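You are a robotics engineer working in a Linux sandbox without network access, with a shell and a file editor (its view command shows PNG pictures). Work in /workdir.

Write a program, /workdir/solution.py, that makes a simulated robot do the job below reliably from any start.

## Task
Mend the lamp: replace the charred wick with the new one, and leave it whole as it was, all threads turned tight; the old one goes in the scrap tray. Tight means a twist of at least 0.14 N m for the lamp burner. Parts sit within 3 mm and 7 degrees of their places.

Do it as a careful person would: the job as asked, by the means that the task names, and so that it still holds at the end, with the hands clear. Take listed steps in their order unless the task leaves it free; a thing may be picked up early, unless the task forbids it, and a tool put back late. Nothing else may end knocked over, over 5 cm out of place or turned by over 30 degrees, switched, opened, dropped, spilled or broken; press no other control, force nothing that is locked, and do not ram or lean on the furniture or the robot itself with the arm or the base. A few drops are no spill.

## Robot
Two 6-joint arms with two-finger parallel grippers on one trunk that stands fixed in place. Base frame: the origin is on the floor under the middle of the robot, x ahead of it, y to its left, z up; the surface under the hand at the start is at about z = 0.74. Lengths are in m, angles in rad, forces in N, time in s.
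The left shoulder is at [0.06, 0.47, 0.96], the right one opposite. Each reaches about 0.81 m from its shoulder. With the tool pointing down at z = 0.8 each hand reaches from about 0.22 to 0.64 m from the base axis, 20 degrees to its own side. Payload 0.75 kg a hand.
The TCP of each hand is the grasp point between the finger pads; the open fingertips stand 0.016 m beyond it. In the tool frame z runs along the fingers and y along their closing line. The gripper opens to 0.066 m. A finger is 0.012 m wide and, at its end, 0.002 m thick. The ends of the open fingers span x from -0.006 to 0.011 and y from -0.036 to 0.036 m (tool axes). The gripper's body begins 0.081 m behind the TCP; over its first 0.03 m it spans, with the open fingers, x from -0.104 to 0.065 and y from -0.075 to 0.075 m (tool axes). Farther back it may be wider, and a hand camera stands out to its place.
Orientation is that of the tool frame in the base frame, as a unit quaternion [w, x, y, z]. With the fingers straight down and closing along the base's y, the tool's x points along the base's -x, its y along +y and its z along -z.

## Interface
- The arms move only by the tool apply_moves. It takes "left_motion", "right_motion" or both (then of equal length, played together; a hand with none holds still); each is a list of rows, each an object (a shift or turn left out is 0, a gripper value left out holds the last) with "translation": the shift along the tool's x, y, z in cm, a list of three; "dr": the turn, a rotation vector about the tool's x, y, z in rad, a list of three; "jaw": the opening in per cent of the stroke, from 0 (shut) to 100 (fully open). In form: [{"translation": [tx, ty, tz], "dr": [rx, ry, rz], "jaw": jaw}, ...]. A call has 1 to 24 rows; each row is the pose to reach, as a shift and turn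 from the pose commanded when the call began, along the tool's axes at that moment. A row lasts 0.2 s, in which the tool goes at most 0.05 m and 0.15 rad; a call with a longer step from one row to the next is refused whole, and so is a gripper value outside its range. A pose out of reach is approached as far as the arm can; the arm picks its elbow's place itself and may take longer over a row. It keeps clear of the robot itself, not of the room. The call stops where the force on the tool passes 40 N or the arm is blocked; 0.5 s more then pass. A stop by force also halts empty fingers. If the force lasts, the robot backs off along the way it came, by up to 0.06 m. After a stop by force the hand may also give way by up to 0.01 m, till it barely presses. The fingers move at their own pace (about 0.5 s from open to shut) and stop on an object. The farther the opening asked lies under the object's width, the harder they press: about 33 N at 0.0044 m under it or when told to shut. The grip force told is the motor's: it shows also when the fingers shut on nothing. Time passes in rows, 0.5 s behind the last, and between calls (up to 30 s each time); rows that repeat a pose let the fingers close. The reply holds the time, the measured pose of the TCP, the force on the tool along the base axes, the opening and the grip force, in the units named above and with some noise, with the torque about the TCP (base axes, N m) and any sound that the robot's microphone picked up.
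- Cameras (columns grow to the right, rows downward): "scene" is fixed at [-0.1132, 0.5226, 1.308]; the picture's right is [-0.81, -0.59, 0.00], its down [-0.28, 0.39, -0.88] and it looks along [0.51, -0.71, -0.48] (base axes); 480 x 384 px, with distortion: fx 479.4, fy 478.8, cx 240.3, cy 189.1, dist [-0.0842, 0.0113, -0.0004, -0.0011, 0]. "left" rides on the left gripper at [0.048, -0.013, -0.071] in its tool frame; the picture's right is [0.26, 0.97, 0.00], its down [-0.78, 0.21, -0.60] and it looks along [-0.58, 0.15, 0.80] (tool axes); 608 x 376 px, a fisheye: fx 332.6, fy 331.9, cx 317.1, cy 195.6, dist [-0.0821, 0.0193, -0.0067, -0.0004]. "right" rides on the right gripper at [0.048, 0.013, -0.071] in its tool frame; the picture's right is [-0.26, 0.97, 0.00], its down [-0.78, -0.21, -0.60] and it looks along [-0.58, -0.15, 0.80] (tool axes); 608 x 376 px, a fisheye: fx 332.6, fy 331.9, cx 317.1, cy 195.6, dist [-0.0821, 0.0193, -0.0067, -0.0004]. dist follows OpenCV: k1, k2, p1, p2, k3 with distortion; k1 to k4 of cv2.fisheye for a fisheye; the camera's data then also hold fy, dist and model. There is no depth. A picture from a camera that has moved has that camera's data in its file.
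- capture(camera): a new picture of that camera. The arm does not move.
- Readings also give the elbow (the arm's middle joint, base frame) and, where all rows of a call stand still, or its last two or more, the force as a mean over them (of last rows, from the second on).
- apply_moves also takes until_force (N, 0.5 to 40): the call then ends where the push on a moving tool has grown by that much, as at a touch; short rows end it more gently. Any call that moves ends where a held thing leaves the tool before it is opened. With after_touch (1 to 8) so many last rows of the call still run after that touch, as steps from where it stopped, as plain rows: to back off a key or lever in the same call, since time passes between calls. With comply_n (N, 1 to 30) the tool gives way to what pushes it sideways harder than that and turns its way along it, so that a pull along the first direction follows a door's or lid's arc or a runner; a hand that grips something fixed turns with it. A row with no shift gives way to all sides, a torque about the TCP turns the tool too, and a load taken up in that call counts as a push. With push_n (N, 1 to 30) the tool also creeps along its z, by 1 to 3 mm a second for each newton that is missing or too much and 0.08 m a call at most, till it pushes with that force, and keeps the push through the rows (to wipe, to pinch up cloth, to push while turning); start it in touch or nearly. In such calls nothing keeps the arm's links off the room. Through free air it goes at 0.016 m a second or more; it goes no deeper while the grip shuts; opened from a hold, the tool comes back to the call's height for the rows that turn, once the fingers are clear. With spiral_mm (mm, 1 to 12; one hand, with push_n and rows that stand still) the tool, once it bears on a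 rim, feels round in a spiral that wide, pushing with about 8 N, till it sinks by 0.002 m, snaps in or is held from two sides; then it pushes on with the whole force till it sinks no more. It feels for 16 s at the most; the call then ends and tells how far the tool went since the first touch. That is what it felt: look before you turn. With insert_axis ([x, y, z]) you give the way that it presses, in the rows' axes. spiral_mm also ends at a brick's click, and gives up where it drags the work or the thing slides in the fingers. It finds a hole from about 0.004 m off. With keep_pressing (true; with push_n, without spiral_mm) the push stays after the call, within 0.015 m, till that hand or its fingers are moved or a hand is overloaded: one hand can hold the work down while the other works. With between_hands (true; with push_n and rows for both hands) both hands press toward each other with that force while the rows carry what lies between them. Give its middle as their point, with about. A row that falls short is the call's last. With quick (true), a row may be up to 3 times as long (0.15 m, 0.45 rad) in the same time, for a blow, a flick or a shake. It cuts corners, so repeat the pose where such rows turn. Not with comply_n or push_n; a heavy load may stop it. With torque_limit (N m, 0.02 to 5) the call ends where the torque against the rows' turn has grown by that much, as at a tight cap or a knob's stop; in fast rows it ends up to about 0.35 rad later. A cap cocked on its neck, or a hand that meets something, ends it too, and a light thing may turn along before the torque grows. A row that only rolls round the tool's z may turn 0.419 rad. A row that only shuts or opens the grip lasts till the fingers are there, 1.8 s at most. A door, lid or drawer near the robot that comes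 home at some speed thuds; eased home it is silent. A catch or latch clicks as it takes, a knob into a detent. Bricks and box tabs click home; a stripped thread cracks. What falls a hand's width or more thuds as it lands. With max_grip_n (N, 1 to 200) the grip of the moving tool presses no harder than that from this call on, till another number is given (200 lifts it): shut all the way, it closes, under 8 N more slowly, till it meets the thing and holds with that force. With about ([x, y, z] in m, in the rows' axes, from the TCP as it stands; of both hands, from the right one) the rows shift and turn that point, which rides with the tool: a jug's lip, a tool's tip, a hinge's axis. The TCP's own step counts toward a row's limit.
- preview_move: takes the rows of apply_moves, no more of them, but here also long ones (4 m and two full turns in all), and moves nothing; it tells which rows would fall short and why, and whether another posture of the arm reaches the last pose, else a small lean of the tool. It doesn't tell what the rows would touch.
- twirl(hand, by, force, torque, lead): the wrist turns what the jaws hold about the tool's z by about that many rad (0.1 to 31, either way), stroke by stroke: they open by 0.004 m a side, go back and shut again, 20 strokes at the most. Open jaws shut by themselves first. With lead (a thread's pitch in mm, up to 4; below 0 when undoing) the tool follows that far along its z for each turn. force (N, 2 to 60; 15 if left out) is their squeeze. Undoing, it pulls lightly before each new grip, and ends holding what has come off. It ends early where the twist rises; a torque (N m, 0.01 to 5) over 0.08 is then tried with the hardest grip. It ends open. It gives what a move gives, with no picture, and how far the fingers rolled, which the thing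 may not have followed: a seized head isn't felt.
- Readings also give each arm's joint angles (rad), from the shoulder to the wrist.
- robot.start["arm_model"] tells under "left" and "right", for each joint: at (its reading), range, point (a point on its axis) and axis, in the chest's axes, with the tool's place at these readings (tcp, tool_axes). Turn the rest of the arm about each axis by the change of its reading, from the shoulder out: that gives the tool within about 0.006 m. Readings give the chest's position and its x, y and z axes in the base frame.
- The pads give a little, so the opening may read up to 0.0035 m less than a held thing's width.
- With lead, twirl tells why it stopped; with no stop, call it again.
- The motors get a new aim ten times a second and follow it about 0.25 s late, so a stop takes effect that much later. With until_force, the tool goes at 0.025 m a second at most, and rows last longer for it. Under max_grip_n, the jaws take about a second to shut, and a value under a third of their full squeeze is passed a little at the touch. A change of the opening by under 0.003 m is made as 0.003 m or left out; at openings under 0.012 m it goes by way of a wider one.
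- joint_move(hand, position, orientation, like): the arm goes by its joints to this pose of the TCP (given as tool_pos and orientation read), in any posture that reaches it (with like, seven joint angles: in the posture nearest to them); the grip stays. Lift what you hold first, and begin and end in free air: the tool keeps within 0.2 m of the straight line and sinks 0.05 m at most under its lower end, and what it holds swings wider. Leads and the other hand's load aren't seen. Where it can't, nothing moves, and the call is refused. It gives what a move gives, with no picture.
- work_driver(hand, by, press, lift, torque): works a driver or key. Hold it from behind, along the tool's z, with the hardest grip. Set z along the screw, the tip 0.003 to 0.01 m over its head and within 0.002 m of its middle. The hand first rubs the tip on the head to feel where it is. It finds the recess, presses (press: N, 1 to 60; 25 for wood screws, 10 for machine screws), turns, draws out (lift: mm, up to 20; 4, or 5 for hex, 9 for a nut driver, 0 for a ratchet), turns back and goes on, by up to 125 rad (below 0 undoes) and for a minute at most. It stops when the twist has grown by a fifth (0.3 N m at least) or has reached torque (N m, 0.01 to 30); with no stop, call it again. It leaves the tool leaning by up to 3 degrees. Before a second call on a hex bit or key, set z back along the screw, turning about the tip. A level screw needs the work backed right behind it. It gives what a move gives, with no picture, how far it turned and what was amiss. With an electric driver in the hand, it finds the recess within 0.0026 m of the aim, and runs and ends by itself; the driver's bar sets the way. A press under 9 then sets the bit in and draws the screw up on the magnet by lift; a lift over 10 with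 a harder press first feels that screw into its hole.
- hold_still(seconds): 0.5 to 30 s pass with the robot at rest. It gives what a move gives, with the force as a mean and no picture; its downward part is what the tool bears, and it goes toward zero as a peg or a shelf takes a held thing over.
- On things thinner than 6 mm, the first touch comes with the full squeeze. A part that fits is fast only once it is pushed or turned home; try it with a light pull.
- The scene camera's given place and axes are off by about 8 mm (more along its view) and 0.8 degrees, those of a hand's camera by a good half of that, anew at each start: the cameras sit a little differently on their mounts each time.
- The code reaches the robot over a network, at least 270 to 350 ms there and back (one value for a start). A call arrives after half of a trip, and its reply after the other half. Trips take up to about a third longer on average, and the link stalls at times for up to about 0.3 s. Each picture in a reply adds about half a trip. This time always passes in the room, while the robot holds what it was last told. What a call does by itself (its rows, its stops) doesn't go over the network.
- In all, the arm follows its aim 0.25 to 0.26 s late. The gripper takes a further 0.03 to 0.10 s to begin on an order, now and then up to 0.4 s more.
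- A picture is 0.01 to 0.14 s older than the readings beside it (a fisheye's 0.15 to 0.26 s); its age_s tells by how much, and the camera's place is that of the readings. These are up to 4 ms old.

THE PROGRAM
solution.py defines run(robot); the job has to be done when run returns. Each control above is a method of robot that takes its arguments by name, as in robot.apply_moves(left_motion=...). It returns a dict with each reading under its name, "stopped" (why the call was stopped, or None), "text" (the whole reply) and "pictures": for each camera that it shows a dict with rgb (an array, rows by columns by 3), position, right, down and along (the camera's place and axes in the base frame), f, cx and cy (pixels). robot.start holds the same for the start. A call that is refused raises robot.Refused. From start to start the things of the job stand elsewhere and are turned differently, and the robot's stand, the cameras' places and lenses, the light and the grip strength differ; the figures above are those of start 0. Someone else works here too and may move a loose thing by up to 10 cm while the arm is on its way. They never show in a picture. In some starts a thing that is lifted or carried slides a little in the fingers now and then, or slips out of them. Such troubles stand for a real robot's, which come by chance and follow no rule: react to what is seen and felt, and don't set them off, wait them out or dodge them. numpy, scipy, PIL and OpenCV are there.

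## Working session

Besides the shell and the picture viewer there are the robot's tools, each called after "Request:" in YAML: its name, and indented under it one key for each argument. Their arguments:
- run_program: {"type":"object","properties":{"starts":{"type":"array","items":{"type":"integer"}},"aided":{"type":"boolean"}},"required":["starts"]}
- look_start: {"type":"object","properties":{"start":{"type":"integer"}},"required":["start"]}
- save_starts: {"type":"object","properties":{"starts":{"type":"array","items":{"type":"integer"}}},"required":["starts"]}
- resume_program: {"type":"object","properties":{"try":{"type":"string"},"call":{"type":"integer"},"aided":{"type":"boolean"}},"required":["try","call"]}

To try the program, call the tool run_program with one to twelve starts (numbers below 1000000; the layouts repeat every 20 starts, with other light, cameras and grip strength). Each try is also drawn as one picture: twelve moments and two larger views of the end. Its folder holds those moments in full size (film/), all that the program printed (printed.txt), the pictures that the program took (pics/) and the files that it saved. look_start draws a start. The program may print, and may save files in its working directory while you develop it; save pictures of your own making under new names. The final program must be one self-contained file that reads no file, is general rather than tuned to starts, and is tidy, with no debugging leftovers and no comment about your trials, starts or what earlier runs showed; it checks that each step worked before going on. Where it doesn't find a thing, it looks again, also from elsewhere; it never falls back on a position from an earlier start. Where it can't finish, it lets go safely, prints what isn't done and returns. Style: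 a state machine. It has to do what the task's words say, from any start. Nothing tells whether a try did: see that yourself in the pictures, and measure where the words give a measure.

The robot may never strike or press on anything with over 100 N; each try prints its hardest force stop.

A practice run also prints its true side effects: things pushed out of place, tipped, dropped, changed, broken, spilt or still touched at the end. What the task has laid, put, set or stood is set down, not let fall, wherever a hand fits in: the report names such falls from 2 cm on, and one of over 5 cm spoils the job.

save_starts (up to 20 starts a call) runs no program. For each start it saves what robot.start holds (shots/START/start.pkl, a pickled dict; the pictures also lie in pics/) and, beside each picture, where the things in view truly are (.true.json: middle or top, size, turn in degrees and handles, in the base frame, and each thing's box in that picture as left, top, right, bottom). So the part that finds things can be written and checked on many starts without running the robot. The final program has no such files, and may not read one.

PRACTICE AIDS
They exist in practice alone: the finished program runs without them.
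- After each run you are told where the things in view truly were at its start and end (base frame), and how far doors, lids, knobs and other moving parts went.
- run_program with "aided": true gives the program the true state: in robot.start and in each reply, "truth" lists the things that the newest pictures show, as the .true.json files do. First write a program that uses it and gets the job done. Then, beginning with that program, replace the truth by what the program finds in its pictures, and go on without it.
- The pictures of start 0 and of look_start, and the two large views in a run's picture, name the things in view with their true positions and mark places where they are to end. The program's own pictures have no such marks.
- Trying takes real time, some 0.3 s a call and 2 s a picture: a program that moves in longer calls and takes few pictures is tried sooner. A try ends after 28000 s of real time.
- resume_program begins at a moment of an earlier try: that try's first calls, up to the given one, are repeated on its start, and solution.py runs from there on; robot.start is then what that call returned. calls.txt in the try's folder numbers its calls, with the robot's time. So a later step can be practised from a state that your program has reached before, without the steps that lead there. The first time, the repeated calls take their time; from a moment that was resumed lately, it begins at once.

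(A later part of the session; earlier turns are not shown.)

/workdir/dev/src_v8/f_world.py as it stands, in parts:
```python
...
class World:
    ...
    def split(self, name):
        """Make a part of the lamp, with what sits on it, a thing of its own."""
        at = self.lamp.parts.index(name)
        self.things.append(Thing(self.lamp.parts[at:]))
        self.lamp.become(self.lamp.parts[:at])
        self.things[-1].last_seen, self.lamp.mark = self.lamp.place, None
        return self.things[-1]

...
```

Request:
run_program:
  starts: [133,135,120,121,122,123,124,125,126,127]

```text
start 133: the program ran to its end; ended at 830 s after 499 calls; force stops 0; side effects: none; picture: runs/038_start133/film.png
truly, at the start (base frame, m): new wick middle [0.42, -0.095, 0.756], turned 151.0 degrees; lamp chimney middle [0.46, 0.07, 0.872], turned -90.0 degrees; lamp shade middle [0.46, 0.07, 0.88], turned -90.0 degrees; lamp burner middle [0.46, 0.07, 0.81], turned -90.0 degrees; charred wick middle [0.46, 0.07, 0.818], turned -90.0 degrees; lamp scrap top [0.34, -0.274, 0.744], turned 91.0 degrees; paraffin lamp foot middle [0.46, 0.07, 0.786], turned -90.0 degrees; scrap tray middle [0.34, -0.274, 0.751], turned 91.0 degrees; mould side middle [0.49, -0.418, 0.773], turned 180.0 degrees
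truly, at the end (base frame, m): new wick middle [0.459, 0.072, 0.818], turned 164.0 degrees; lamp chimney middle [0.46, 0.071, 0.872], turned -89.0 degrees; lamp shade middle [0.46, 0.071, 0.88], turned -89.0 degrees; lamp burner middle [0.46, 0.072, 0.81], turned -162.0 degrees; charred wick middle [0.337, -0.276, 0.76], turned -112.0 degrees; lamp scrap top [0.34, -0.274, 0.744], turned 91.0 degrees; mould side middle [0.49, -0.418, 0.773], turned 180.0 degrees; mould side middle [0.49, -0.462, 0.773], turned 180.0 degrees; scrap tray middle [0.34, -0.274, 0.751], turned 91.0 degrees; long divider middle [0.49, -0.509, 0.77], turned 0.0 degrees; clamping frame middle [0.402, -0.68, 0.757], turned -90.0 degrees; paraffin lamp foot middle [0.46, 0.072, 0.786], turned -88.0 degrees
scrap_old_wick: the old wick is not where it was
The lamp is mended.

start 135: the program ran to its end; ended at 867 s after 534 calls; force stops 0; side effects: none; picture: runs/038_start135/film.png
truly, at the start (base frame, m): new wick middle [0.563, -0.164, 0.756], turned -4.0 degrees; lamp chimney middle [0.51, 0.12, 0.872], turned -90.0 degrees; lamp shade middle [0.51, 0.12, 0.88], turned -90.0 degrees; lamp burner middle [0.51, 0.12, 0.81], turned -90.0 degrees; lamp scrap top [0.432, -0.111, 0.744], turned 171.0 degrees; scrap tray middle [0.432, -0.111, 0.751], turned 171.0 degrees; paraffin lamp foot middle [0.51, 0.12, 0.786], turned -90.0 degrees; mould side middle [0.54, -0.368, 0.773], turned 180.0 degrees; mould side middle [0.54, -0.412, 0.773], turned 180.0 degrees
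truly, at the end (base frame, m): lamp chimney middle [0.51, 0.12, 0.872], turned -91.0 degrees; lamp shade middle [0.51, 0.12, 0.88], turned -91.0 degrees; lamp burner middle [0.511, 0.12, 0.81], turned 142.0 degrees; charred wick middle [0.433, -0.11, 0.76], turned -132.0 degrees; lamp scrap top [0.432, -0.111, 0.744], turned 171.0 degrees; mould side middle [0.54, -0.412, 0.773], turned 180.0 degrees; mould side middle [0.54, -0.368, 0.773], turned 180.0 degrees; long divider middle [0.54, -0.459, 0.77], turned 0.0 degrees; clamping frame middle [0.452, -0.63, 0.757], turned -90.0 degrees; scrap tray middle [0.432, -0.111, 0.751], turned 171.0 degrees; paraffin lamp foot middle [0.511, 0.12, 0.786], turned -91.0 degrees
scrap_old_wick: the old wick is not where it was
The lamp is mended.

start 120: the program ran to its end; ended at 657 s after 379 calls; force stops 0; side effects: none; picture: runs/038_start120/film.png
truly, at the start (base frame, m): new wick middle [0.325, -0.193, 0.756], turned -69.0 degrees; lamp chimney middle [0.31, 0.12, 0.872], turned -90.0 degrees; lamp shade middle [0.31, 0.12, 0.88], turned -90.0 degrees; lamp burner middle [0.31, 0.12, 0.81], turned -90.0 degrees; charred wick middle [0.31, 0.12, 0.818], turned -90.0 degrees; lamp scrap top [0.306, -0.065, 0.744], turned 102.0 degrees; scrap tray middle [0.306, -0.065, 0.751], turned 102.0 degrees; paraffin lamp foot middle [0.31, 0.12, 0.786], turned -90.0 degrees; leaflet middle [0.565, 0.052, 0.873], turned -82.0 degrees; mould side middle [0.34, -0.368, 0.773], turned 180.0 degrees; mould side middle [0.34, -0.412, 0.773], turned 180.0 degrees; long divider middle [0.34, -0.459, 0.77], turned 0.0 degrees
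truly, at the end (base frame, m): new wick middle [0.311, 0.122, 0.818], turned -48.0 degrees; lamp chimney middle [0.311, 0.123, 0.872], turned -90.0 degrees; lamp shade middle [0.31, 0.123, 0.88], turned -89.0 degrees; lamp burner middle [0.311, 0.122, 0.81], turned -178.0 degrees; charred wick middle [0.307, -0.066, 0.76], turned -101.0 degrees; lamp scrap top [0.306, -0.066, 0.744], turned 102.0 degrees; mould side middle [0.34, -0.412, 0.773], turned 180.0 degrees; mould side middle [0.34, -0.368, 0.773], turned 180.0 degrees; long divider middle [0.34, -0.459, 0.77], turned 0.0 degrees; mould base middle [0.42, -0.63, 0.748], turned -90.0 degrees; clamping frame middle [0.252, -0.63, 0.757], turned -90.0 degrees; paraffin lamp foot middle [0.311, 0.122, 0.786], turned -89.0 degrees; scrap tray middle [0.306, -0.066, 0.751], turned 102.0 degrees
The lamp is mended.

start 121: the program ran to its end; ended at 670 s after 410 calls; force stops 0; side effects: none; picture: runs/038_start121/film.png
truly, at the start (base frame, m): new wick middle [0.36, -0.101, 0.756], turned -155.0 degrees; lamp chimney middle [0.36, 0.07, 0.872], turned -90.0 degrees; lamp shade middle [0.36, 0.07, 0.88], turned -90.0 degrees; lamp burner middle [0.36, 0.07, 0.81], turned -90.0 degrees; charred wick middle [0.36, 0.07, 0.818], turned -90.0 degrees; lamp scrap top [0.46, -0.27, 0.744], turned -90.0 degrees; paraffin lamp foot middle [0.36, 0.07, 0.786], turned -90.0 degrees; scrap tray middle [0.46, -0.27, 0.751], turned -90.0 degrees; mould side middle [0.39, -0.418, 0.773], turned 180.0 degrees; leaflet middle [0.687, -0.076, 0.873], turned -91.0 degrees; mould side middle [0.39, -0.462, 0.773], turned 180.0 degrees
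truly, at the end (base frame, m): new wick middle [0.361, 0.071, 0.818], turned -149.0 degrees; lamp chimney middle [0.361, 0.071, 0.872], turned -90.0 degrees; lamp shade middle [0.361, 0.071, 0.88], turned -90.0 degrees; lamp burner middle [0.361, 0.071, 0.81], turned 167.0 degrees; charred wick middle [0.46, -0.27, 0.76], turned -121.0 degrees; lamp scrap top [0.461, -0.269, 0.744], turned -90.0 degrees; mould side middle [0.39, -0.418, 0.773], turned 180.0 degrees; mould side middle [0.39, -0.462, 0.773], turned 180.0 degrees; long divider middle [0.39, -0.509, 0.77], turned 0.0 degrees; scrap tray middle [0.461, -0.269, 0.751], turned -90.0 degrees; clamping frame middle [0.302, -0.68, 0.757], turned -90.0 degrees; mould base middle [0.47, -0.68, 0.748], turned -90.0 degrees; paraffin lamp foot middle [0.361, 0.071, 0.786], turned -90.0 degrees
scrap_old_wick: the fingers came down on something at the old wick
The lamp is mended.

start 122: the program ran to its end; ended at 556 s after 350 calls; force stops 0; side effects: none; picture: runs/038_start122/film.png
truly, at the start (base frame, m): new wick middle [0.34, 0.037, 0.756], turned -130.0 degrees; lamp chimney middle [0.36, 0.17, 0.872], turned -90.0 degrees; lamp shade middle [0.36, 0.17, 0.88], turned -90.0 degrees; lamp burner middle [0.36, 0.17, 0.81], turned -90.0 degrees; lamp scrap top [0.344, -0.07, 0.744], turned -58.0 degrees; scrap tray middle [0.344, -0.07, 0.751], turned -58.0 degrees; paraffin lamp foot middle [0.36, 0.17, 0.786], turned -90.0 degrees; mould side middle [0.39, -0.318, 0.773], turned 180.0 degrees; leaflet middle [0.679, -0.012, 0.873], turned -95.0 degrees; mould side middle [0.39, -0.362, 0.773], turned 180.0 degrees
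truly, at the end (base frame, m): lamp chimney middle [0.36, 0.171, 0.872], turned -84.0 degrees; lamp shade middle [0.36, 0.171, 0.88], turned -87.0 degrees; lamp burner middle [0.36, 0.171, 0.81], turned -167.0 degrees; charred wick middle [0.346, -0.068, 0.76], turned -106.0 degrees; lamp scrap top [0.344, -0.07, 0.744], turned -58.0 degrees; mould side middle [0.39, -0.362, 0.773], turned 180.0 degrees; long divider middle [0.39, -0.409, 0.77], turned 0.0 degrees; mould side middle [0.39, -0.318, 0.773], turned 180.0 degrees; clamping frame middle [0.302, -0.58, 0.757], turned -90.0 degrees; mould base middle [0.47, -0.58, 0.748], turned -90.0 degrees; paraffin lamp foot middle [0.36, 0.171, 0.786], turned -91.0 degrees; scrap tray middle [0.344, -0.07, 0.751], turned -58.0 degrees; mould end middle [0.329, -0.757, 0.769], turned -90.0 degrees
The lamp is mended.

start 123: the program ran to its end; ended at 658 s after 394 calls; force stops 0; side effects: none; picture: runs/038_start123/film.png
truly, at the start (base frame, m): new wick middle [0.333, 0.019, 0.756], turned 19.0 degrees; lamp chimney middle [0.46, 0.07, 0.872], turned -90.0 degrees; lamp shade middle [0.46, 0.07, 0.88], turned -90.0 degrees; lamp burner middle [0.46, 0.07, 0.81], turned -90.0 degrees; lamp scrap top [0.354, -0.076, 0.744], turned -22.0 degrees; scrap tray middle [0.354, -0.076, 0.751], turned -22.0 degrees; paraffin lamp foot middle [0.46, 0.07, 0.786], turned -90.0 degrees; mould side middle [0.49, -0.418, 0.773], turned 180.0 degrees; leaflet middle [0.72, 0.026, 0.873], turned -71.0 degrees; mould side middle [0.49, -0.462, 0.773], turned 180.0 degrees
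truly, at the end (base frame, m): lamp chimney middle [0.461, 0.071, 0.872], turned -89.0 degrees; lamp shade middle [0.461, 0.072, 0.88], turned -89.0 degrees; lamp burner middle [0.46, 0.071, 0.81], turned -177.0 degrees; charred wick middle [0.355, -0.076, 0.76], turned -110.0 degrees; lamp scrap top [0.354, -0.077, 0.744], turned -22.0 degrees; mould side middle [0.49, -0.418, 0.773], turned 180.0 degrees; mould side middle [0.49, -0.462, 0.773], turned 180.0 degrees; long divider middle [0.49, -0.509, 0.77], turned 0.0 degrees; clamping frame middle [0.402, -0.68, 0.757], turned -90.0 degrees; scrap tray middle [0.354, -0.077, 0.751], turned -22.0 degrees; paraffin lamp foot middle [0.46, 0.071, 0.786], turned -90.0 degrees
The lamp is mended.

start 124: the program ran to its end; ended at 445 s after 210 calls; force stops 0; side effects: none; picture: runs/038_start124/film.png
truly, at the start (base frame, m): new wick middle [0.432, -0.034, 0.756], turned 172.0 degrees; lamp chimney middle [0.36, 0.12, 0.872], turned -90.0 degrees; lamp shade middle [0.36, 0.12, 0.88], turned -90.0 degrees; lamp burner middle [0.36, 0.12, 0.81], turned -90.0 degrees; lamp scrap top [0.325, -0.235, 0.744], turned -19.0 degrees; paraffin lamp foot middle [0.36, 0.12, 0.786], turned -90.0 degrees; scrap tray middle [0.325, -0.235, 0.751], turned -19.0 degrees; leaflet middle [0.595, 0.032, 0.873], turned -92.0 degrees; mould side middle [0.39, -0.368, 0.773], turned 180.0 degrees; mould side middle [0.39, -0.412, 0.773], turned 180.0 degrees
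truly, at the end (base frame, m): new wick middle [0.432, -0.034, 0.756], turned 172.0 degrees; lamp chimney middle [0.276, -0.014, 0.803], turned -106.0 degrees; lamp shade middle [0.276, -0.014, 0.811], turned -106.0 degrees; lamp burner middle [0.286, 0.228, 0.756], turned -118.0 degrees; charred wick middle [0.428, 0.214, 0.756], turned -97.0 degrees; lamp scrap top [0.325, -0.235, 0.744], turned -19.0 degrees; mould side middle [0.39, -0.412, 0.773], turned 180.0 degrees; mould side middle [0.39, -0.368, 0.773], turned 180.0 degrees; long divider middle [0.39, -0.459, 0.77], turned 0.0 degrees; scrap tray middle [0.325, -0.235, 0.751], turned -19.0 degrees; clamping frame middle [0.302, -0.63, 0.757], turned -90.0 degrees; mould base middle [0.47, -0.63, 0.748], turned -90.0 degrees; paraffin lamp foot middle [0.36, 0.12, 0.786], turned -90.0 degrees
scrap_old_wick: the tray is not where it was
The tray is nowhere to be seen.
Not done: the old wick is not seen in the tray; the new wick is not in; the burner is not screwed on tight; chimney and shade are not on.

start 125: the program ran to its end; ended at 734 s after 453 calls; force stops 0; side effects: none; picture: runs/038_start125/film.png
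truly, at the start (base frame, m): new wick middle [0.465, -0.255, 0.756], turned -116.0 degrees; lamp chimney middle [0.46, 0.07, 0.872], turned -90.0 degrees; lamp shade middle [0.46, 0.07, 0.88], turned -90.0 degrees; lamp burner middle [0.46, 0.07, 0.81], turned -90.0 degrees; lamp scrap top [0.439, -0.054, 0.744], turned -166.0 degrees; paraffin lamp foot middle [0.46, 0.07, 0.786], turned -90.0 degrees; scrap tray middle [0.439, -0.054, 0.751], turned -166.0 degrees; mould side middle [0.49, -0.418, 0.773], turned 180.0 degrees
truly, at the end (base frame, m): lamp chimney middle [0.46, 0.071, 0.872], turned -89.0 degrees; lamp shade middle [0.46, 0.071, 0.88], turned -89.0 degrees; lamp burner middle [0.459, 0.071, 0.81], turned -171.0 degrees; charred wick middle [0.441, -0.053, 0.76], turned -123.0 degrees; lamp scrap top [0.439, -0.055, 0.744], turned -166.0 degrees; mould side middle [0.49, -0.418, 0.773], turned 180.0 degrees; mould side middle [0.49, -0.462, 0.773], turned 180.0 degrees; long divider middle [0.49, -0.509, 0.77], turned 0.0 degrees; clamping frame middle [0.402, -0.68, 0.757], turned -90.0 degrees; paraffin lamp foot middle [0.459, 0.071, 0.786], turned -90.0 degrees
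The lamp is mended.

start 126: the program ran to its end; ended at 633 s after 388 calls; force stops 0; side effects: none; picture: runs/038_start126/film.png
truly, at the start (base frame, m): new wick middle [0.395, -0.036, 0.756], turned -73.0 degrees; lamp chimney middle [0.41, 0.12, 0.872], turned -90.0 degrees; lamp shade middle [0.41, 0.12, 0.88], turned -90.0 degrees; lamp burner middle [0.41, 0.12, 0.81], turned -90.0 degrees; charred wick middle [0.41, 0.12, 0.818], turned -90.0 degrees; lamp scrap top [0.303, -0.091, 0.744], turned -23.0 degrees; scrap tray middle [0.303, -0.091, 0.751], turned -23.0 degrees; paraffin lamp foot middle [0.41, 0.12, 0.786], turned -90.0 degrees; mould side middle [0.44, -0.368, 0.773], turned 180.0 degrees; mould side middle [0.44, -0.412, 0.773], turned 180.0 degrees; leaflet middle [0.717, -0.011, 0.873], turned -110.0 degrees
truly, at the end (base frame, m): new wick middle [0.411, 0.121, 0.818], turned -61.0 degrees; lamp chimney middle [0.411, 0.121, 0.872], turned -88.0 degrees; lamp shade middle [0.411, 0.121, 0.88], turned -88.0 degrees; lamp burner middle [0.411, 0.12, 0.81], turned -170.0 degrees; charred wick middle [0.304, -0.09, 0.76], turned -115.0 degrees; lamp scrap top [0.303, -0.092, 0.744], turned -23.0 degrees; mould side middle [0.44, -0.412, 0.773], turned 180.0 degrees; mould side middle [0.44, -0.368, 0.773], turned 180.0 degrees; long divider middle [0.44, -0.459, 0.77], turned 0.0 degrees; clamping frame middle [0.352, -0.63, 0.757], turned -90.0 degrees; paraffin lamp foot middle [0.411, 0.12, 0.786], turned -89.0 degrees; mould base middle [0.52, -0.63, 0.748], turned -90.0 degrees; scrap tray middle [0.303, -0.092, 0.751], turned -23.0 degrees
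The lamp is mended.

start 127: the program ran to its end; ended at 676 s after 411 calls; force stops 0; side effects: none; picture: runs/038_start127/film.png
truly, at the start (base frame, m): new wick middle [0.422, -0.172, 0.756], turned -174.0 degrees; lamp chimney middle [0.41, 0.12, 0.872], turned -90.0 degrees; lamp shade middle [0.41, 0.12, 0.88], turned -90.0 degrees; lamp burner middle [0.41, 0.12, 0.81], turned -90.0 degrees; lamp scrap top [0.485, -0.034, 0.744], turned -35.0 degrees; paraffin lamp foot middle [0.41, 0.12, 0.786], turned -90.0 degrees; scrap tray middle [0.485, -0.034, 0.751], turned -35.0 degrees; leaflet middle [0.698, 0.031, 0.873], turned -80.0 degrees; mould side middle [0.44, -0.368, 0.773], turned 180.0 degrees
truly, at the end (base frame, m): new wick middle [0.411, 0.122, 0.818], turned -107.0 degrees; lamp chimney middle [0.41, 0.123, 0.872], turned -88.0 degrees; lamp shade middle [0.41, 0.123, 0.88], turned -88.0 degrees; lamp burner middle [0.411, 0.122, 0.81], turned -162.0 degrees; charred wick middle [0.486, -0.033, 0.76], turned -91.0 degrees; lamp scrap top [0.486, -0.035, 0.744], turned -35.0 degrees; mould side middle [0.44, -0.412, 0.773], turned 180.0 degrees; mould side middle [0.44, -0.368, 0.773], turned 180.0 degrees; long divider middle [0.44, -0.459, 0.77], turned 0.0 degrees; clamping frame middle [0.352, -0.63, 0.757], turned -90.0 degrees; paraffin lamp foot middle [0.411, 0.122, 0.786], turned -88.0 degrees; mould base middle [0.52, -0.63, 0.748], turned -90.0 degrees
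The lamp is mended.
```

```bash
cd /workdir && ls runs/038_start124/pics | tr '\n' ' '; cat dev/mont.py | head -30; cat src/f_world.py
```

```text
000_left.json 000_left.png 000_right.json 000_right.png 000_scene.json 000_scene.png 006_right.json 006_right.png 010_right.json 010_right.png 015_left.json 015_left.png 020_left.json 020_left.png 025_left.json 025_left.png 030_left.json 030_left.png 037_left.json 037_left.png 040_left.json 040_left.png 050_left.json 050_left.png 056_left.json 056_left.png 062_left.json 062_left.png 066_left.json 066_left.png 080_left.json 080_left.png 095_left.json 095_left.png 110_left.json 110_left.png 117_left.json 117_left.png 119_left.json 119_left.png 122_left.json 122_left.png 131_left.json 131_left.png 135_left.json 135_left.png 140_left.json 140_left.png 145_left.json 145_left.png 148_left.json 148_left.png 151_left.json 151_left.png 156_left.json 156_left.png 161_left.json 161_left.png 166_left.json 166_left.png 170_left.json 170_left.png 174_left.json 174_left.png 179_left.json 179_left.png 183_left.json 183_left.png 188_left.json 188_left.png 193_left.json 193_left.png 197_left.json 197_left.png 203_left.json 203_left.png 209_left.json 209_left.png 212_left.json 212_left.png 217_left.json 217_left.png 221_left.json 221_left.png 226_left.json 226_left.png 230_left.json 230_left.png 235_left.json 235_left.png 239_left.json 239_left.png 241_left.json 241_left.png 250_left.json 250_left.png import pickle,numpy as np,cv2
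for k in range(0,20,10):
    ims=[]
    for s in range(k,k+10):
        st=pickle.load(open(f'shots/{s}/start.pkl','rb'))
        im=st['pictures']['scene']['rgb'][:,:,::-1].copy()
        cv2.putText(im,str(s),(5,25),0,0.9,(0,255,255),2)
        ims.append(im)
    ims+= [np.zeros_like(ims[0])]*2
    cv2.imwrite(f'view/scene{k}.png',np.vstack([np.hstack(ims[i*4:i*4+4]) for i in range(3)]))


# ---------------------------------------------------------------- what is on the table

CELL = 0.005
CELLS = grid(np.arange(0.1, 0.75, CELL), np.arange(-0.5, 0.5, CELL))
PLATFORM_X, PLATFORM_Z = 0.175, 0.82        # the front upper edge of the robot's own trunk
SEAT_GAP, SEAT_TILT = 0.003, np.radians(7)  # how closely a part has to sit in its place


def fit_near(view, shape, T, shift, tilt=0.0):
    """Measure the shape near pose T; it may be off by about shift, spun, and tilted by tilt."""
    tool = view.tool
    covariance = (doubt((T - tool)[:3, 3], [shift, shift, min(shift, 0.004)], 4 * shift)
                  + doubt(T[:3, 3] - middle_of(shape, T), 0, [tilt, tilt, 25 * shift]))
    turn = np.kron(np.eye(2), tool[:3, :3])
    return measure(view, shape, inv(tool) @ T, turn.T @ covariance @ turn)


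class Thing:
    """The tray, or parts that sit on each other. Its pose is None while it is held or lost."""

    def __init__(self, parts):
        self.pose = self.mark = self.last_seen = None
        self.fallen = False                 # it does not stand upright on the table or the tray
        self.become(parts)

    def become(self, parts, rise=0.0):
        """The rise is how far the burner is up its thread, or the shade up the chimney's neck."""
        self.parts, self.name, self.rise = parts, parts[0], rise
        if self.name == 'chimney' and rise:
            self.shape = Round(['chimney'], rise, ['shade'])        # the shade hangs askew
        else:
            self.shape = Tray() if self.name == 'tray' else Round(parts, rise)

    def stances(self, fallen):
        """Shapes and poses in which it may rest on the origin; with fallen, also toppled."""
        found = [(self.shape, T) for T in self.shape.upright]
        if fallen and self.name not in ('foot', 'tray'):
            lying = Round(self.parts[:1], 0.02 * (self.name == 'chimney'), self.parts[1:])
            found += [(lying, T) for T in lying.toppled()]
        return found

    @property
    def place(self):
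        return self.pose[:3, 3]

    @property
    def middle(self):
        return middle_of(self.shape, self.pose)

    @property
    def top(self):
        """How far it stands out over the table."""
        return self.shape.span(self.pose)[1] - TABLE_Z if self.fallen else self.shape.height

    def height_near(self, points, margin):
        """How high it may stand within margin of each point."""
        if self.pose is None:
            return self.top
        if self.fallen:
            reach = np.hypot(self.shape.radius, self.shape.height / 2)
            return self.top * (distance(points, self.middle) < reach + margin)
        radii, heights = self.shape.section.T
        return (heights * (distance(points, self.place)[..., None] < radii + margin)).max(-1)

    def seat_of(self, name, over=0.0):
        """The middle of a part's underside, or the point so far along the axis from there."""
        return mapped(self.pose, (self.shape.seats[name] + over) * UP)

    def forget(self):
        if self.pose is not None:
            self.last_seen = self.place
        self.pose, self.mark, self.fallen = None, None, False
        if self.name == 'chimney':
            self.become(self.parts)


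class World:
    """Where the things stand and where the table is bare, as far as the pictures have shown."""

    def __init__(self, arms):
        self.arms, self.calibration = arms, Calibration(arms)
        self.glimpses, self.room = [], None
        self.lamp = Thing(['foot', 'old wick', 'burner', 'chimney', 'shade'])
        self.tray = Thing(['tray'])
        self.things = [self.lamp, Thing(['new wick']), self.tray]

    def host(self, name):
        return next((thing for thing in self.things if name in thing.parts), None)

    def standing(self, but=None):
        return [thing for thing in self.things if thing.pose is not None and thing is not but]

    def lost(self):
        loads = [arm.load for arm in self.arms]
        return [thing for thing in self.things if thing.pose is None and thing not in loads]

    def in_tray(self, place):
        return (self.tray.pose is not None
                and all(np.abs(mapped(inv(self.tray.pose), place)[:2]) < Tray.half))

    def scrapped(self, thing):
        """Whether thing is the old wick, and lies in the tray."""
        return thing in self.standing() and thing.name == 'old wick' and self.in_tray(thing.middle)

    def split(self, name):
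        """Make a part of the lamp, with what sits on it, a thing of its own."""
        at = self.lamp.parts.index(name)
        self.things.append(Thing(self.lamp.parts[at:]))
        self.lamp.become(self.lamp.parts[:at])
        self.things[-1].last_seen, self.lamp.mark = self.lamp.place, None
        return self.things[-1]

    def join(self, thing):
        self.things.remove(thing)
        self.lamp.become(self.lamp.parts + thing.parts, THREAD * (thing.name == 'burner'))

    # seeing

    def note_table(self, view):
        self.glimpses.append((view, likenesses(view)[TABLE] > 0.5))
        self.map_room()

    def see(self, view, thing, shift):
        """Measure the thing about where it is thought to be. False if it is not there."""
        fit = fit_near(view, thing.shape, thing.pose, shift)
        if fit.support > thing.shape.sure:
            self.accept(view, fit, thing)
        else: trace('  not seen', thing.name, fit.support)  #DBG
        return fit.support > thing.shape.sure

    def accept(self, view, fit, thing):
        old = thing.place.copy()  #DBG
        if thing.fallen:
            thing.pose = view.tool @ fit.pose
        else:
            thing.pose = spun(thing.pose, change_between(thing.pose, view.tool @ fit.pose)[5])
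            self.calibration.add(view, fit, thing)
        trace('  seen', view.arm.name[0], thing.name, fit.support, 'moved', (thing.place - old)[:2] * 1e3, 'res', ((view.tool @ fit.pose)[:3, 3] - thing.place) * 1e3, np.degrees((view.tool @ fit.pose)[:2, 2]), 'err', (thing.middle - true_at(thing.name))[:2] * 1e3, 'mark', thing.mark)  #DBG

    def find(self, view, thing):
        """Search the whole picture for the thing standing upright on the table."""
        shape, found = thing.shape, []
        for score, T in spot(view, likenesses(view), thing.stances(False)):
            fit = fit_near(view, shape, T, 0.005, 0.04)
            trace('  spotted', thing.name, score, fit.support, T[:2, 3] * 1e3, true_at(thing.name)[:2] * 1e3) if score > 0.5 else 0  #DBG
            if fit.support > shape.sure and score + fit.support > 0.55 + 1.5 * shape.sure:
                found.append((score + fit.support, T, fit))
        if found:
            _, thing.pose, fit = max(found, key=lambda entry: entry[0])
            self.accept(view, fit, thing)

    def traces(self, view, thing):
        """Scores and places at which the picture's colours suit the thing, however it lies.

        The other things are left out of the picture, and the tray's floor counts as table.
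        """
        back, in_tray = inv(view.tool), np.zeros_like(view.usable)
        for other in self.standing(thing):
            if other is self.tray:
                rim = view.project(mapped(back @ other.pose, other.shape.outline(None, CELL)[0]))
                cv2.fillConvexPoly(in_tray, cv2.convexHull(rim.astype(np.int32)), 1)
            else:
                view.hide_shape(other.shape, back @ other.pose)
        maps = likenesses(view)
        floor = maps[STEEL] * in_tray * view.usable
        maps *= 1 - floor
        maps[TABLE] += floor
        return [(score, middle_of(thing.shape, T))
                for score, T in spot(view, maps, thing.stances(True))]

    def identify(self, views, thing, near):
        """Try each stance of the thing on two close views of a place; whether one suits both."""
        found = []
        places = [(score, place) for score, place in self.traces(views[0], thing)
                  if score > 0.4 and distance(place, near) < 0.04]
        for (score, place), (shape, stance) in product(places, thing.stances(True)):
            floor = TABLE_Z + Tray.floor * (thing is not self.tray and self.in_tray(place))
            T = pose(np.r_[(place - middle_of(shape, stance))[:2], floor]) @ stance
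            first = fit_near(views[0], shape, T, 0.005, 0.05)
            second = fit_near(views[1], shape, views[0].tool @ first.pose, 0.002)
            support = (first.support + second.support) / 2
            trace('  stance', thing.name, round(np.degrees(lean(T))), score, first.support, second.support, place[:2] * 1e3, true_at(thing.name)[:2] * 1e3) if support > 0.8 * shape.sure else 0  #DBG
            if support > shape.sure and score + support > 0.55 + 1.5 * shape.sure:
                found.append((support + 0.03 * (lean(T) < 0.1), T, second))
        if found:
            _, thing.pose, fit = max(found, key=lambda entry: entry[0])
            thing.fallen = lean(thing.pose) > 0.1
            self.accept(views[1], fit, thing)
            if thing.fallen and thing.name == 'chimney':
                self.measure_slide(views, thing)
        return bool(found)

    def measure_slide(self, views, thing):
        """Find how far the shade has slid up the neck of the fallen chimney."""
        found = []
        for view, rise in product(views, (0.0, 0.01, 0.02, 0.03)):
            seat = thing.pose @ pose((SEATS['shade'] - SEATS['chimney'] + rise) * UP)
            fit = fit_near(view, Round(['shade'], rise, ['chimney']), seat, 0.004, 0.08)
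            found.append((fit.support, rise + (inv(seat) @ view.tool @ fit.pose)[2, 3]))
        trace('  slide', np.array(found).T * 100, true_loose())  #DBG
        thing.become(thing.parts, np.clip(max(found)[1], 0.001, 0.04))

    def find_on_lamp(self, view, thing):
        """Whether a part that has slipped has come to rest in its seat, or over it."""
        shape = Round(thing.parts, among=self.lamp.parts)
        seats = [self.lamp.seat_of(thing.name, THREAD * (thing.name == 'burner') + over)
                 for over in (0, 0.01, 0.02, 0.03)]
        fit = max([fit_near(view, shape, pose(seat), 0.003, 0.08) for seat in seats],
                  key=lambda fit: fit.support)
        T = view.tool @ fit.pose
        trace('  on lamp', thing.name, fit.support, (T[:3, 3] - seats[0]) * 1e3, np.degrees(lean(T)), true_all())  #DBG
        if fit.support > shape.sure:
            thing.pose, thing.fallen = T, True
            if np.linalg.norm(thing.place - seats[0]) < SEAT_GAP and lean(T) < SEAT_TILT:
                self.join(thing)
        return fit.support > shape.sure

    def seated(self, view, name):
        """Whether the picture shows the part in its place, as measured from the parts below."""
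        lamp, at = self.lamp, self.lamp.parts.index(name)
        below, above = lamp.parts[:at], lamp.parts[at:]
        base = fit_near(view, Round(below, lamp.rise, above), lamp.pose, 0.002)
        seat = base.pose @ pose(lamp.shape.seats[name] * UP)
        part = measure(view, Round(above, among=below), seat, doubt(0 * UP, 0.002, 0.04))
        offset = inv(seat) @ part.pose
        trace('  seating', name, part.support, base.support, offset[:3, 3] * 1e3, np.degrees(lean(offset)), true_all())  #DBG
        return (part.support > Round.sure - 0.05 and lean(offset) < SEAT_TILT
                and np.linalg.norm(offset[:3, 3]) < SEAT_GAP)

    # room

    def map_room(self):
        """For each cell, how far it lies within the bare table; below zero outside of it."""
        bare = np.zeros(CELLS.shape[:2], np.uint8)
        for view, table in self.glimpses:
            cells = mapped(inv(view.tool), CELLS)
            bare |= table[view.index(view.project(cells))] & (np.linalg.norm(cells, axis=-1) < 0.5)
        bare = cv2.medianBlur(bare, 3)
        inside, outside = (cv2.distanceTransform(m, cv2.DIST_L2, 5) for m in (bare, 1 - bare))
        self.room = CELL * (inside - outside)

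    def room_at(self, points):
        cells = np.clip((points - CELLS[0, 0])[..., :2] / CELL, 0, np.array(self.room.shape) - 1)
        return self.room[tuple(np.moveaxis(cells.astype(int), -1, 0))]

    def clutter(self, points):
        """How high other things, such as a propped-up leaflet, may reach at the points."""
        return TABLE_Z + np.minimum(-1.5 * self.room_at(points), 0.22)

    def free_spot(self, thing, reaches):
        """A bare place for thing near the lamp, clear of all, and not toward the table's edge.

        reaches holds pairs of an arm and how far from its shoulder the place may be.
        """
        room, radius = self.room, thing.shape.radius
        lamp = self.lamp.last_seen if self.lamp.pose is None else self.lamp.place
        beyond = self.room_at(lamp + 0.24 * unit(CELLS - lamp))
        openness = cv2.GaussianBlur((room > 0).astype(float), (0, 0), 0.07 / CELL)
        cost = (distance(CELLS, lamp) + 5 * np.maximum(0, radius + 0.03 - room)
                + 5 * np.maximum(0, 0.27 - CELLS[..., 0]) - 0.4 * openness
                + 2 * np.maximum(0, 0.04 - beyond))
        barred = (room < radius / 2 + 0.015) | (CELLS[..., 0] < 0.24)
        for other in self.standing(thing):
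            gap = distance(CELLS, other.place) - radius - other.shape.radius
            tall = max(thing.shape.height, other.shape.height) > 0.1 and other is not self.lamp
            cost += 4 * np.maximum(0, (0.09 if tall else 0.045) - gap)
            barred |= gap < 0.015
        for arm, limit in reaches:
            cost += 3 * np.maximum(0, distance(CELLS, arm.shoulder) - 0.54)
            barred |= distance(CELLS, arm.shoulder) > limit
        barred.all() or save_room(room, cost, barred)  #DBG
        return None if barred.all() else CELLS[~barred][cost[~barred].argmin()]

    def headroom(self, arm, poses):
        """For each pose, how high the TCP has to be for hand and load to pass over everything."""
        bulk = arm.bulk(arm.width)
        points = np.array([mapped(T, bulk) - T[2, 3] * UP for T in poses])
        tops = np.where(points[..., 0] < PLATFORM_X + 0.015, PLATFORM_Z,
                        np.maximum(TABLE_Z + 0.02, self.clutter(points)))
        for thing in self.standing() + self.lost():
            tops = np.maximum(tops, TABLE_Z + thing.height_near(points, 0.022))
        return (tops - points[..., 2]).max(1) + 0.015

    def roomiest(self, arm, poses, width, host=None, costs=0):
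        """The index of the pose that best combines clearance, easy reach and a plain posture."""
        bulk = arm.bulk(width)

        def cost(T):
            points = mapped(T, bulk)
            body = points[:len(BODY)]
            gaps = [np.maximum(points[:, 0] - PLATFORM_X, points[:, 2] - PLATFORM_Z).min(),
                    body[:, 2].min() - TABLE_Z + 0.005]
            for thing in self.standing(host):
                radii, heights = thing.shape.section.T[..., None]
                gaps.append(np.maximum(distance(points, thing.place) - radii,
                                       points[:, 2] - TABLE_Z - heights).min())
            ahead = body[body[:, 0] > T[0, 3]]
            turn = rotvec(T[:3, :3] @ arm.pointing(T[:3, 3])[:3, :3].T)
            return (60 * np.maximum(0, 0.02 - np.array(gaps)).sum()
                    + 10 * (self.clutter(ahead) + 0.02 - ahead[:, 2]).max(initial=0)
                    + 100 * max(0, arm.stretch(raised(T, 0.05)))
                    + np.linalg.norm(turn * [1, 1, 0.5]))

        order = np.argsort(costs + np.array([cost(T) for T in poses]))
        return next((i for i in order if arm.reaches(raised(poses[i], 0.05))), order[0])
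```

View /workdir/runs/038_start124/film.png

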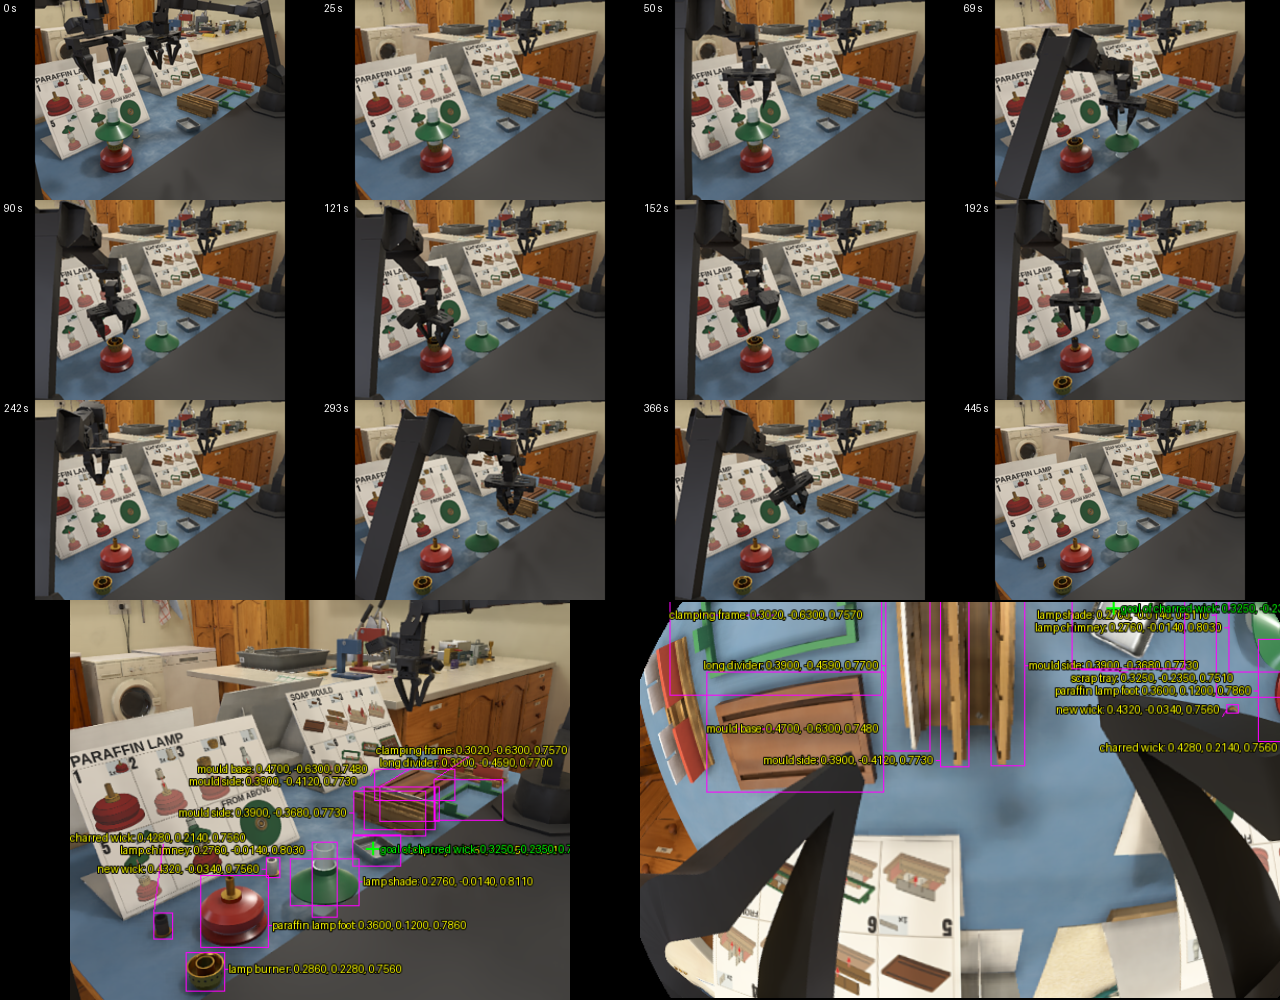

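```bash
cd /workdir && python3 - <<'EOF'
import cv2,numpy as np,glob
fs=sorted(glob.glob('runs/038_start124/pics/*_left.png')+glob.glob('runs/038_start124/pics/*_right.png'))
pick=[f for f in fs if int(f.split('/')[-1][:3]) in (6,10,151,156,161,166,170,174,179,183,188,193)]
ims=[]
for f in pick:
    im=cv2.imread(f); cv2.putText(im,f.split('/')[-1][:-4],(5,25),0,0.8,(0,255,255),2); ims.append(im)
cv2.imwrite('view/a.png',np.vstack([np.hstack(ims[i*3:i*3+3]) for i in range(4)]))
EOF
cat src/d_spot.py; sed -n '/^class Tray/,/^def middle_of/p' src/b_shapes.py
```

```text
# ---------------------------------------------------------------- spotting by colours

def grid(xs, ys):
    """Points at table height, as an array of shape (len(xs), len(ys), 3)."""
    return np.stack(np.meshgrid(xs, ys, [TABLE_Z], indexing='ij'), -1)[:, :, 0]


TILE = 0.05
TILES = grid(np.arange(0.175, 0.7, TILE), np.arange(-0.425, 0.5, TILE)).reshape(-1, 3)


def ramp(x, zero, one):
    return np.clip((x - zero) / (one - zero), 0, 1)


def likenesses(view):
    """For each material, how much each pixel looks like it. The blue table sets the balance."""
    r, g, b = np.moveaxis(view.image + 6, -1, 0)
    logs = np.log([r / g, b / g, (r + g + b) / 3])
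    table = (logs[1] - logs[0] > 0.2) & (logs[2] > 4.25) & (view.usable > 0)
    balance = np.median(logs[:, table], 1) if table.sum() > 500 else np.array([-0.18, 0.14, 5.0])
    red, blue, light = logs - balance[:, None, None]
    table = ramp(red - blue, 0.24, 0.14) * ramp(np.abs(red + blue), 0.25, 0.15)
    grey = ramp(np.hypot(red - 0.22, blue + 0.2), 0.32, 0.18) * (1 - table)
    painted = [ramp(red, 0.4, 0.65) * ramp(blue, -0.65, -0.4),
               ramp(red, 0.1, -0.1) * ramp(blue, -0.2, -0.35)]
    brass = ramp(red, 0.1, 0.25) * ramp(blue, -0.27, -0.45)
    maps = np.array([table * ramp(light, -1.2, -0.8), *painted,
                     np.maximum(brass, 0.6 * (1 - table - sum(painted))),       # it may glare
                     grey * ramp(light, -0.9, -0.3),
                     ramp(red, 0.05, 0.2) * ramp(red, 0.8, 0.6) * ramp(light, -0.4, -0.8),
                     grey * ramp(light, -0.5, -0.1),
                     grey])
    return np.where(view.usable > 0, maps, 0.25)


def pattern(shape, eye):
    """Points that the shape shows to eye and a fringe of table round it, with their materials
    and the groups that they form: one for each material, and four for the fringe."""
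    middle = shape.height / 2 * UP
    sight = middle - eye
    across = unit(np.cross(sight, [0.01, 0, 1]))
    half = 1.4 * np.hypot(shape.radius, shape.height / 2)
    u, v = np.mgrid[-half:half:25j, -half:half:25j].reshape(2, -1, 1)
    rays = unit(sight + u * across + v * unit(np.cross(sight, across)))
    reach, materials = shape.cast(eye, rays)
    hit = np.isfinite(reach)
    near = cv2.dilate(hit.reshape(25, 25).astype(np.uint8), np.ones((5, 5), np.uint8)).ravel() > 0
    points = eye + rays * np.where(hit, reach, np.linalg.norm(sight))[:, None]
    groups = np.where(hit, materials, -(u > 0)[:, 0].astype(int) - 2 * (v > 0)[:, 0])[near]
    return points[near], materials[near], groups[:, None] == np.unique(groups)


def spot(view, maps, stances):
    """The best few scores and poses at which a thing suits the maps of the picture's colours.

    Each stance (a shape, and its pose on the origin) is tried on each tile that is not bare.
    """
    back, eye, found = inv(view.tool), mapped(view.tool, view.mount[:3, 3]), []
    whole = stances[0][0]
    count = 12 if whole.radius < 0.03 else 7
    offsets = TILE * ((np.arange(count) + 0.5) / count - 0.5)
    shifts = grid(offsets, offsets).reshape(-1, 3) * [1, 1, 0]
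    for centre in TILES[np.linalg.norm(TILES - eye, axis=1) < 0.6]:
        j, i = view.index(view.project(mapped(back, centre + shifts + whole.height / 2 * UP)))
        if not view.usable[j, i][maps[TABLE, j, i] < 0.6].any():
            continue
        for shape, stance in stances:
            T = pose(centre) @ stance
            points, materials, groups = pattern(shape, mapped(inv(T), eye))
            j, i = view.index(view.project(mapped(back, mapped(T, points) + shifts[:, None])))
            shares = maps[materials, j, i] @ groups / groups.sum(0)
            scores = np.exp(np.average(np.log(shares + 0.02), 1, np.sqrt(groups.sum(0))))
            found.append((scores.max(), pose(shifts[scores.argmax()]) @ T))
    return spread_out(found, whole)[:3]


def spread_out(entries, shape):
    """Entries of score and pose, best first, without those at the place of a better one."""
    kept = []
    for entry in sorted(entries, key=lambda entry: -entry[0]):
        if all(distance(middle_of(shape, entry[1]), middle_of(shape, other[1])) > 0.02
               for other in kept):
            kept.append(entry)
    return kept
class Tray:
    """The scrap tray. Its walls mirror the table, so it shows only as its opening."""
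    half, corner = np.array([0.045, 0.035]), 0.008
    radius, height, floor, sure = 0.055, 0.022, 0.004, 0.35
    section = np.array([(radius, height)])
    upright = [spun(pose(), turn) for turn in np.arange(8) * np.pi / 8]

    def cast(self, eye, rays):
        reach = (self.height - eye[2]) / rays[:, 2]
        hit = (reach > 0) & (np.abs(eye[:2] + reach[:, None] * rays[:, :2]) < self.half).all(1)
        return np.where(hit, reach, np.inf), np.where(hit, STEEL, TABLE)

    def outline(self, eye, step):
        points, tangents = [], []
        for (along, out), (length, width) in zip((np.eye(3)[:2], np.eye(3)[1::-1]),
                                                 (self.half, self.half[::-1])):
            for x in np.arange(self.corner - length, length - self.corner, step):
                points += [x * along + side * width * out + self.height * UP for side in (-1, 1)]
                tangents += [along, along]
        return np.array(points), np.array(tangents)
```

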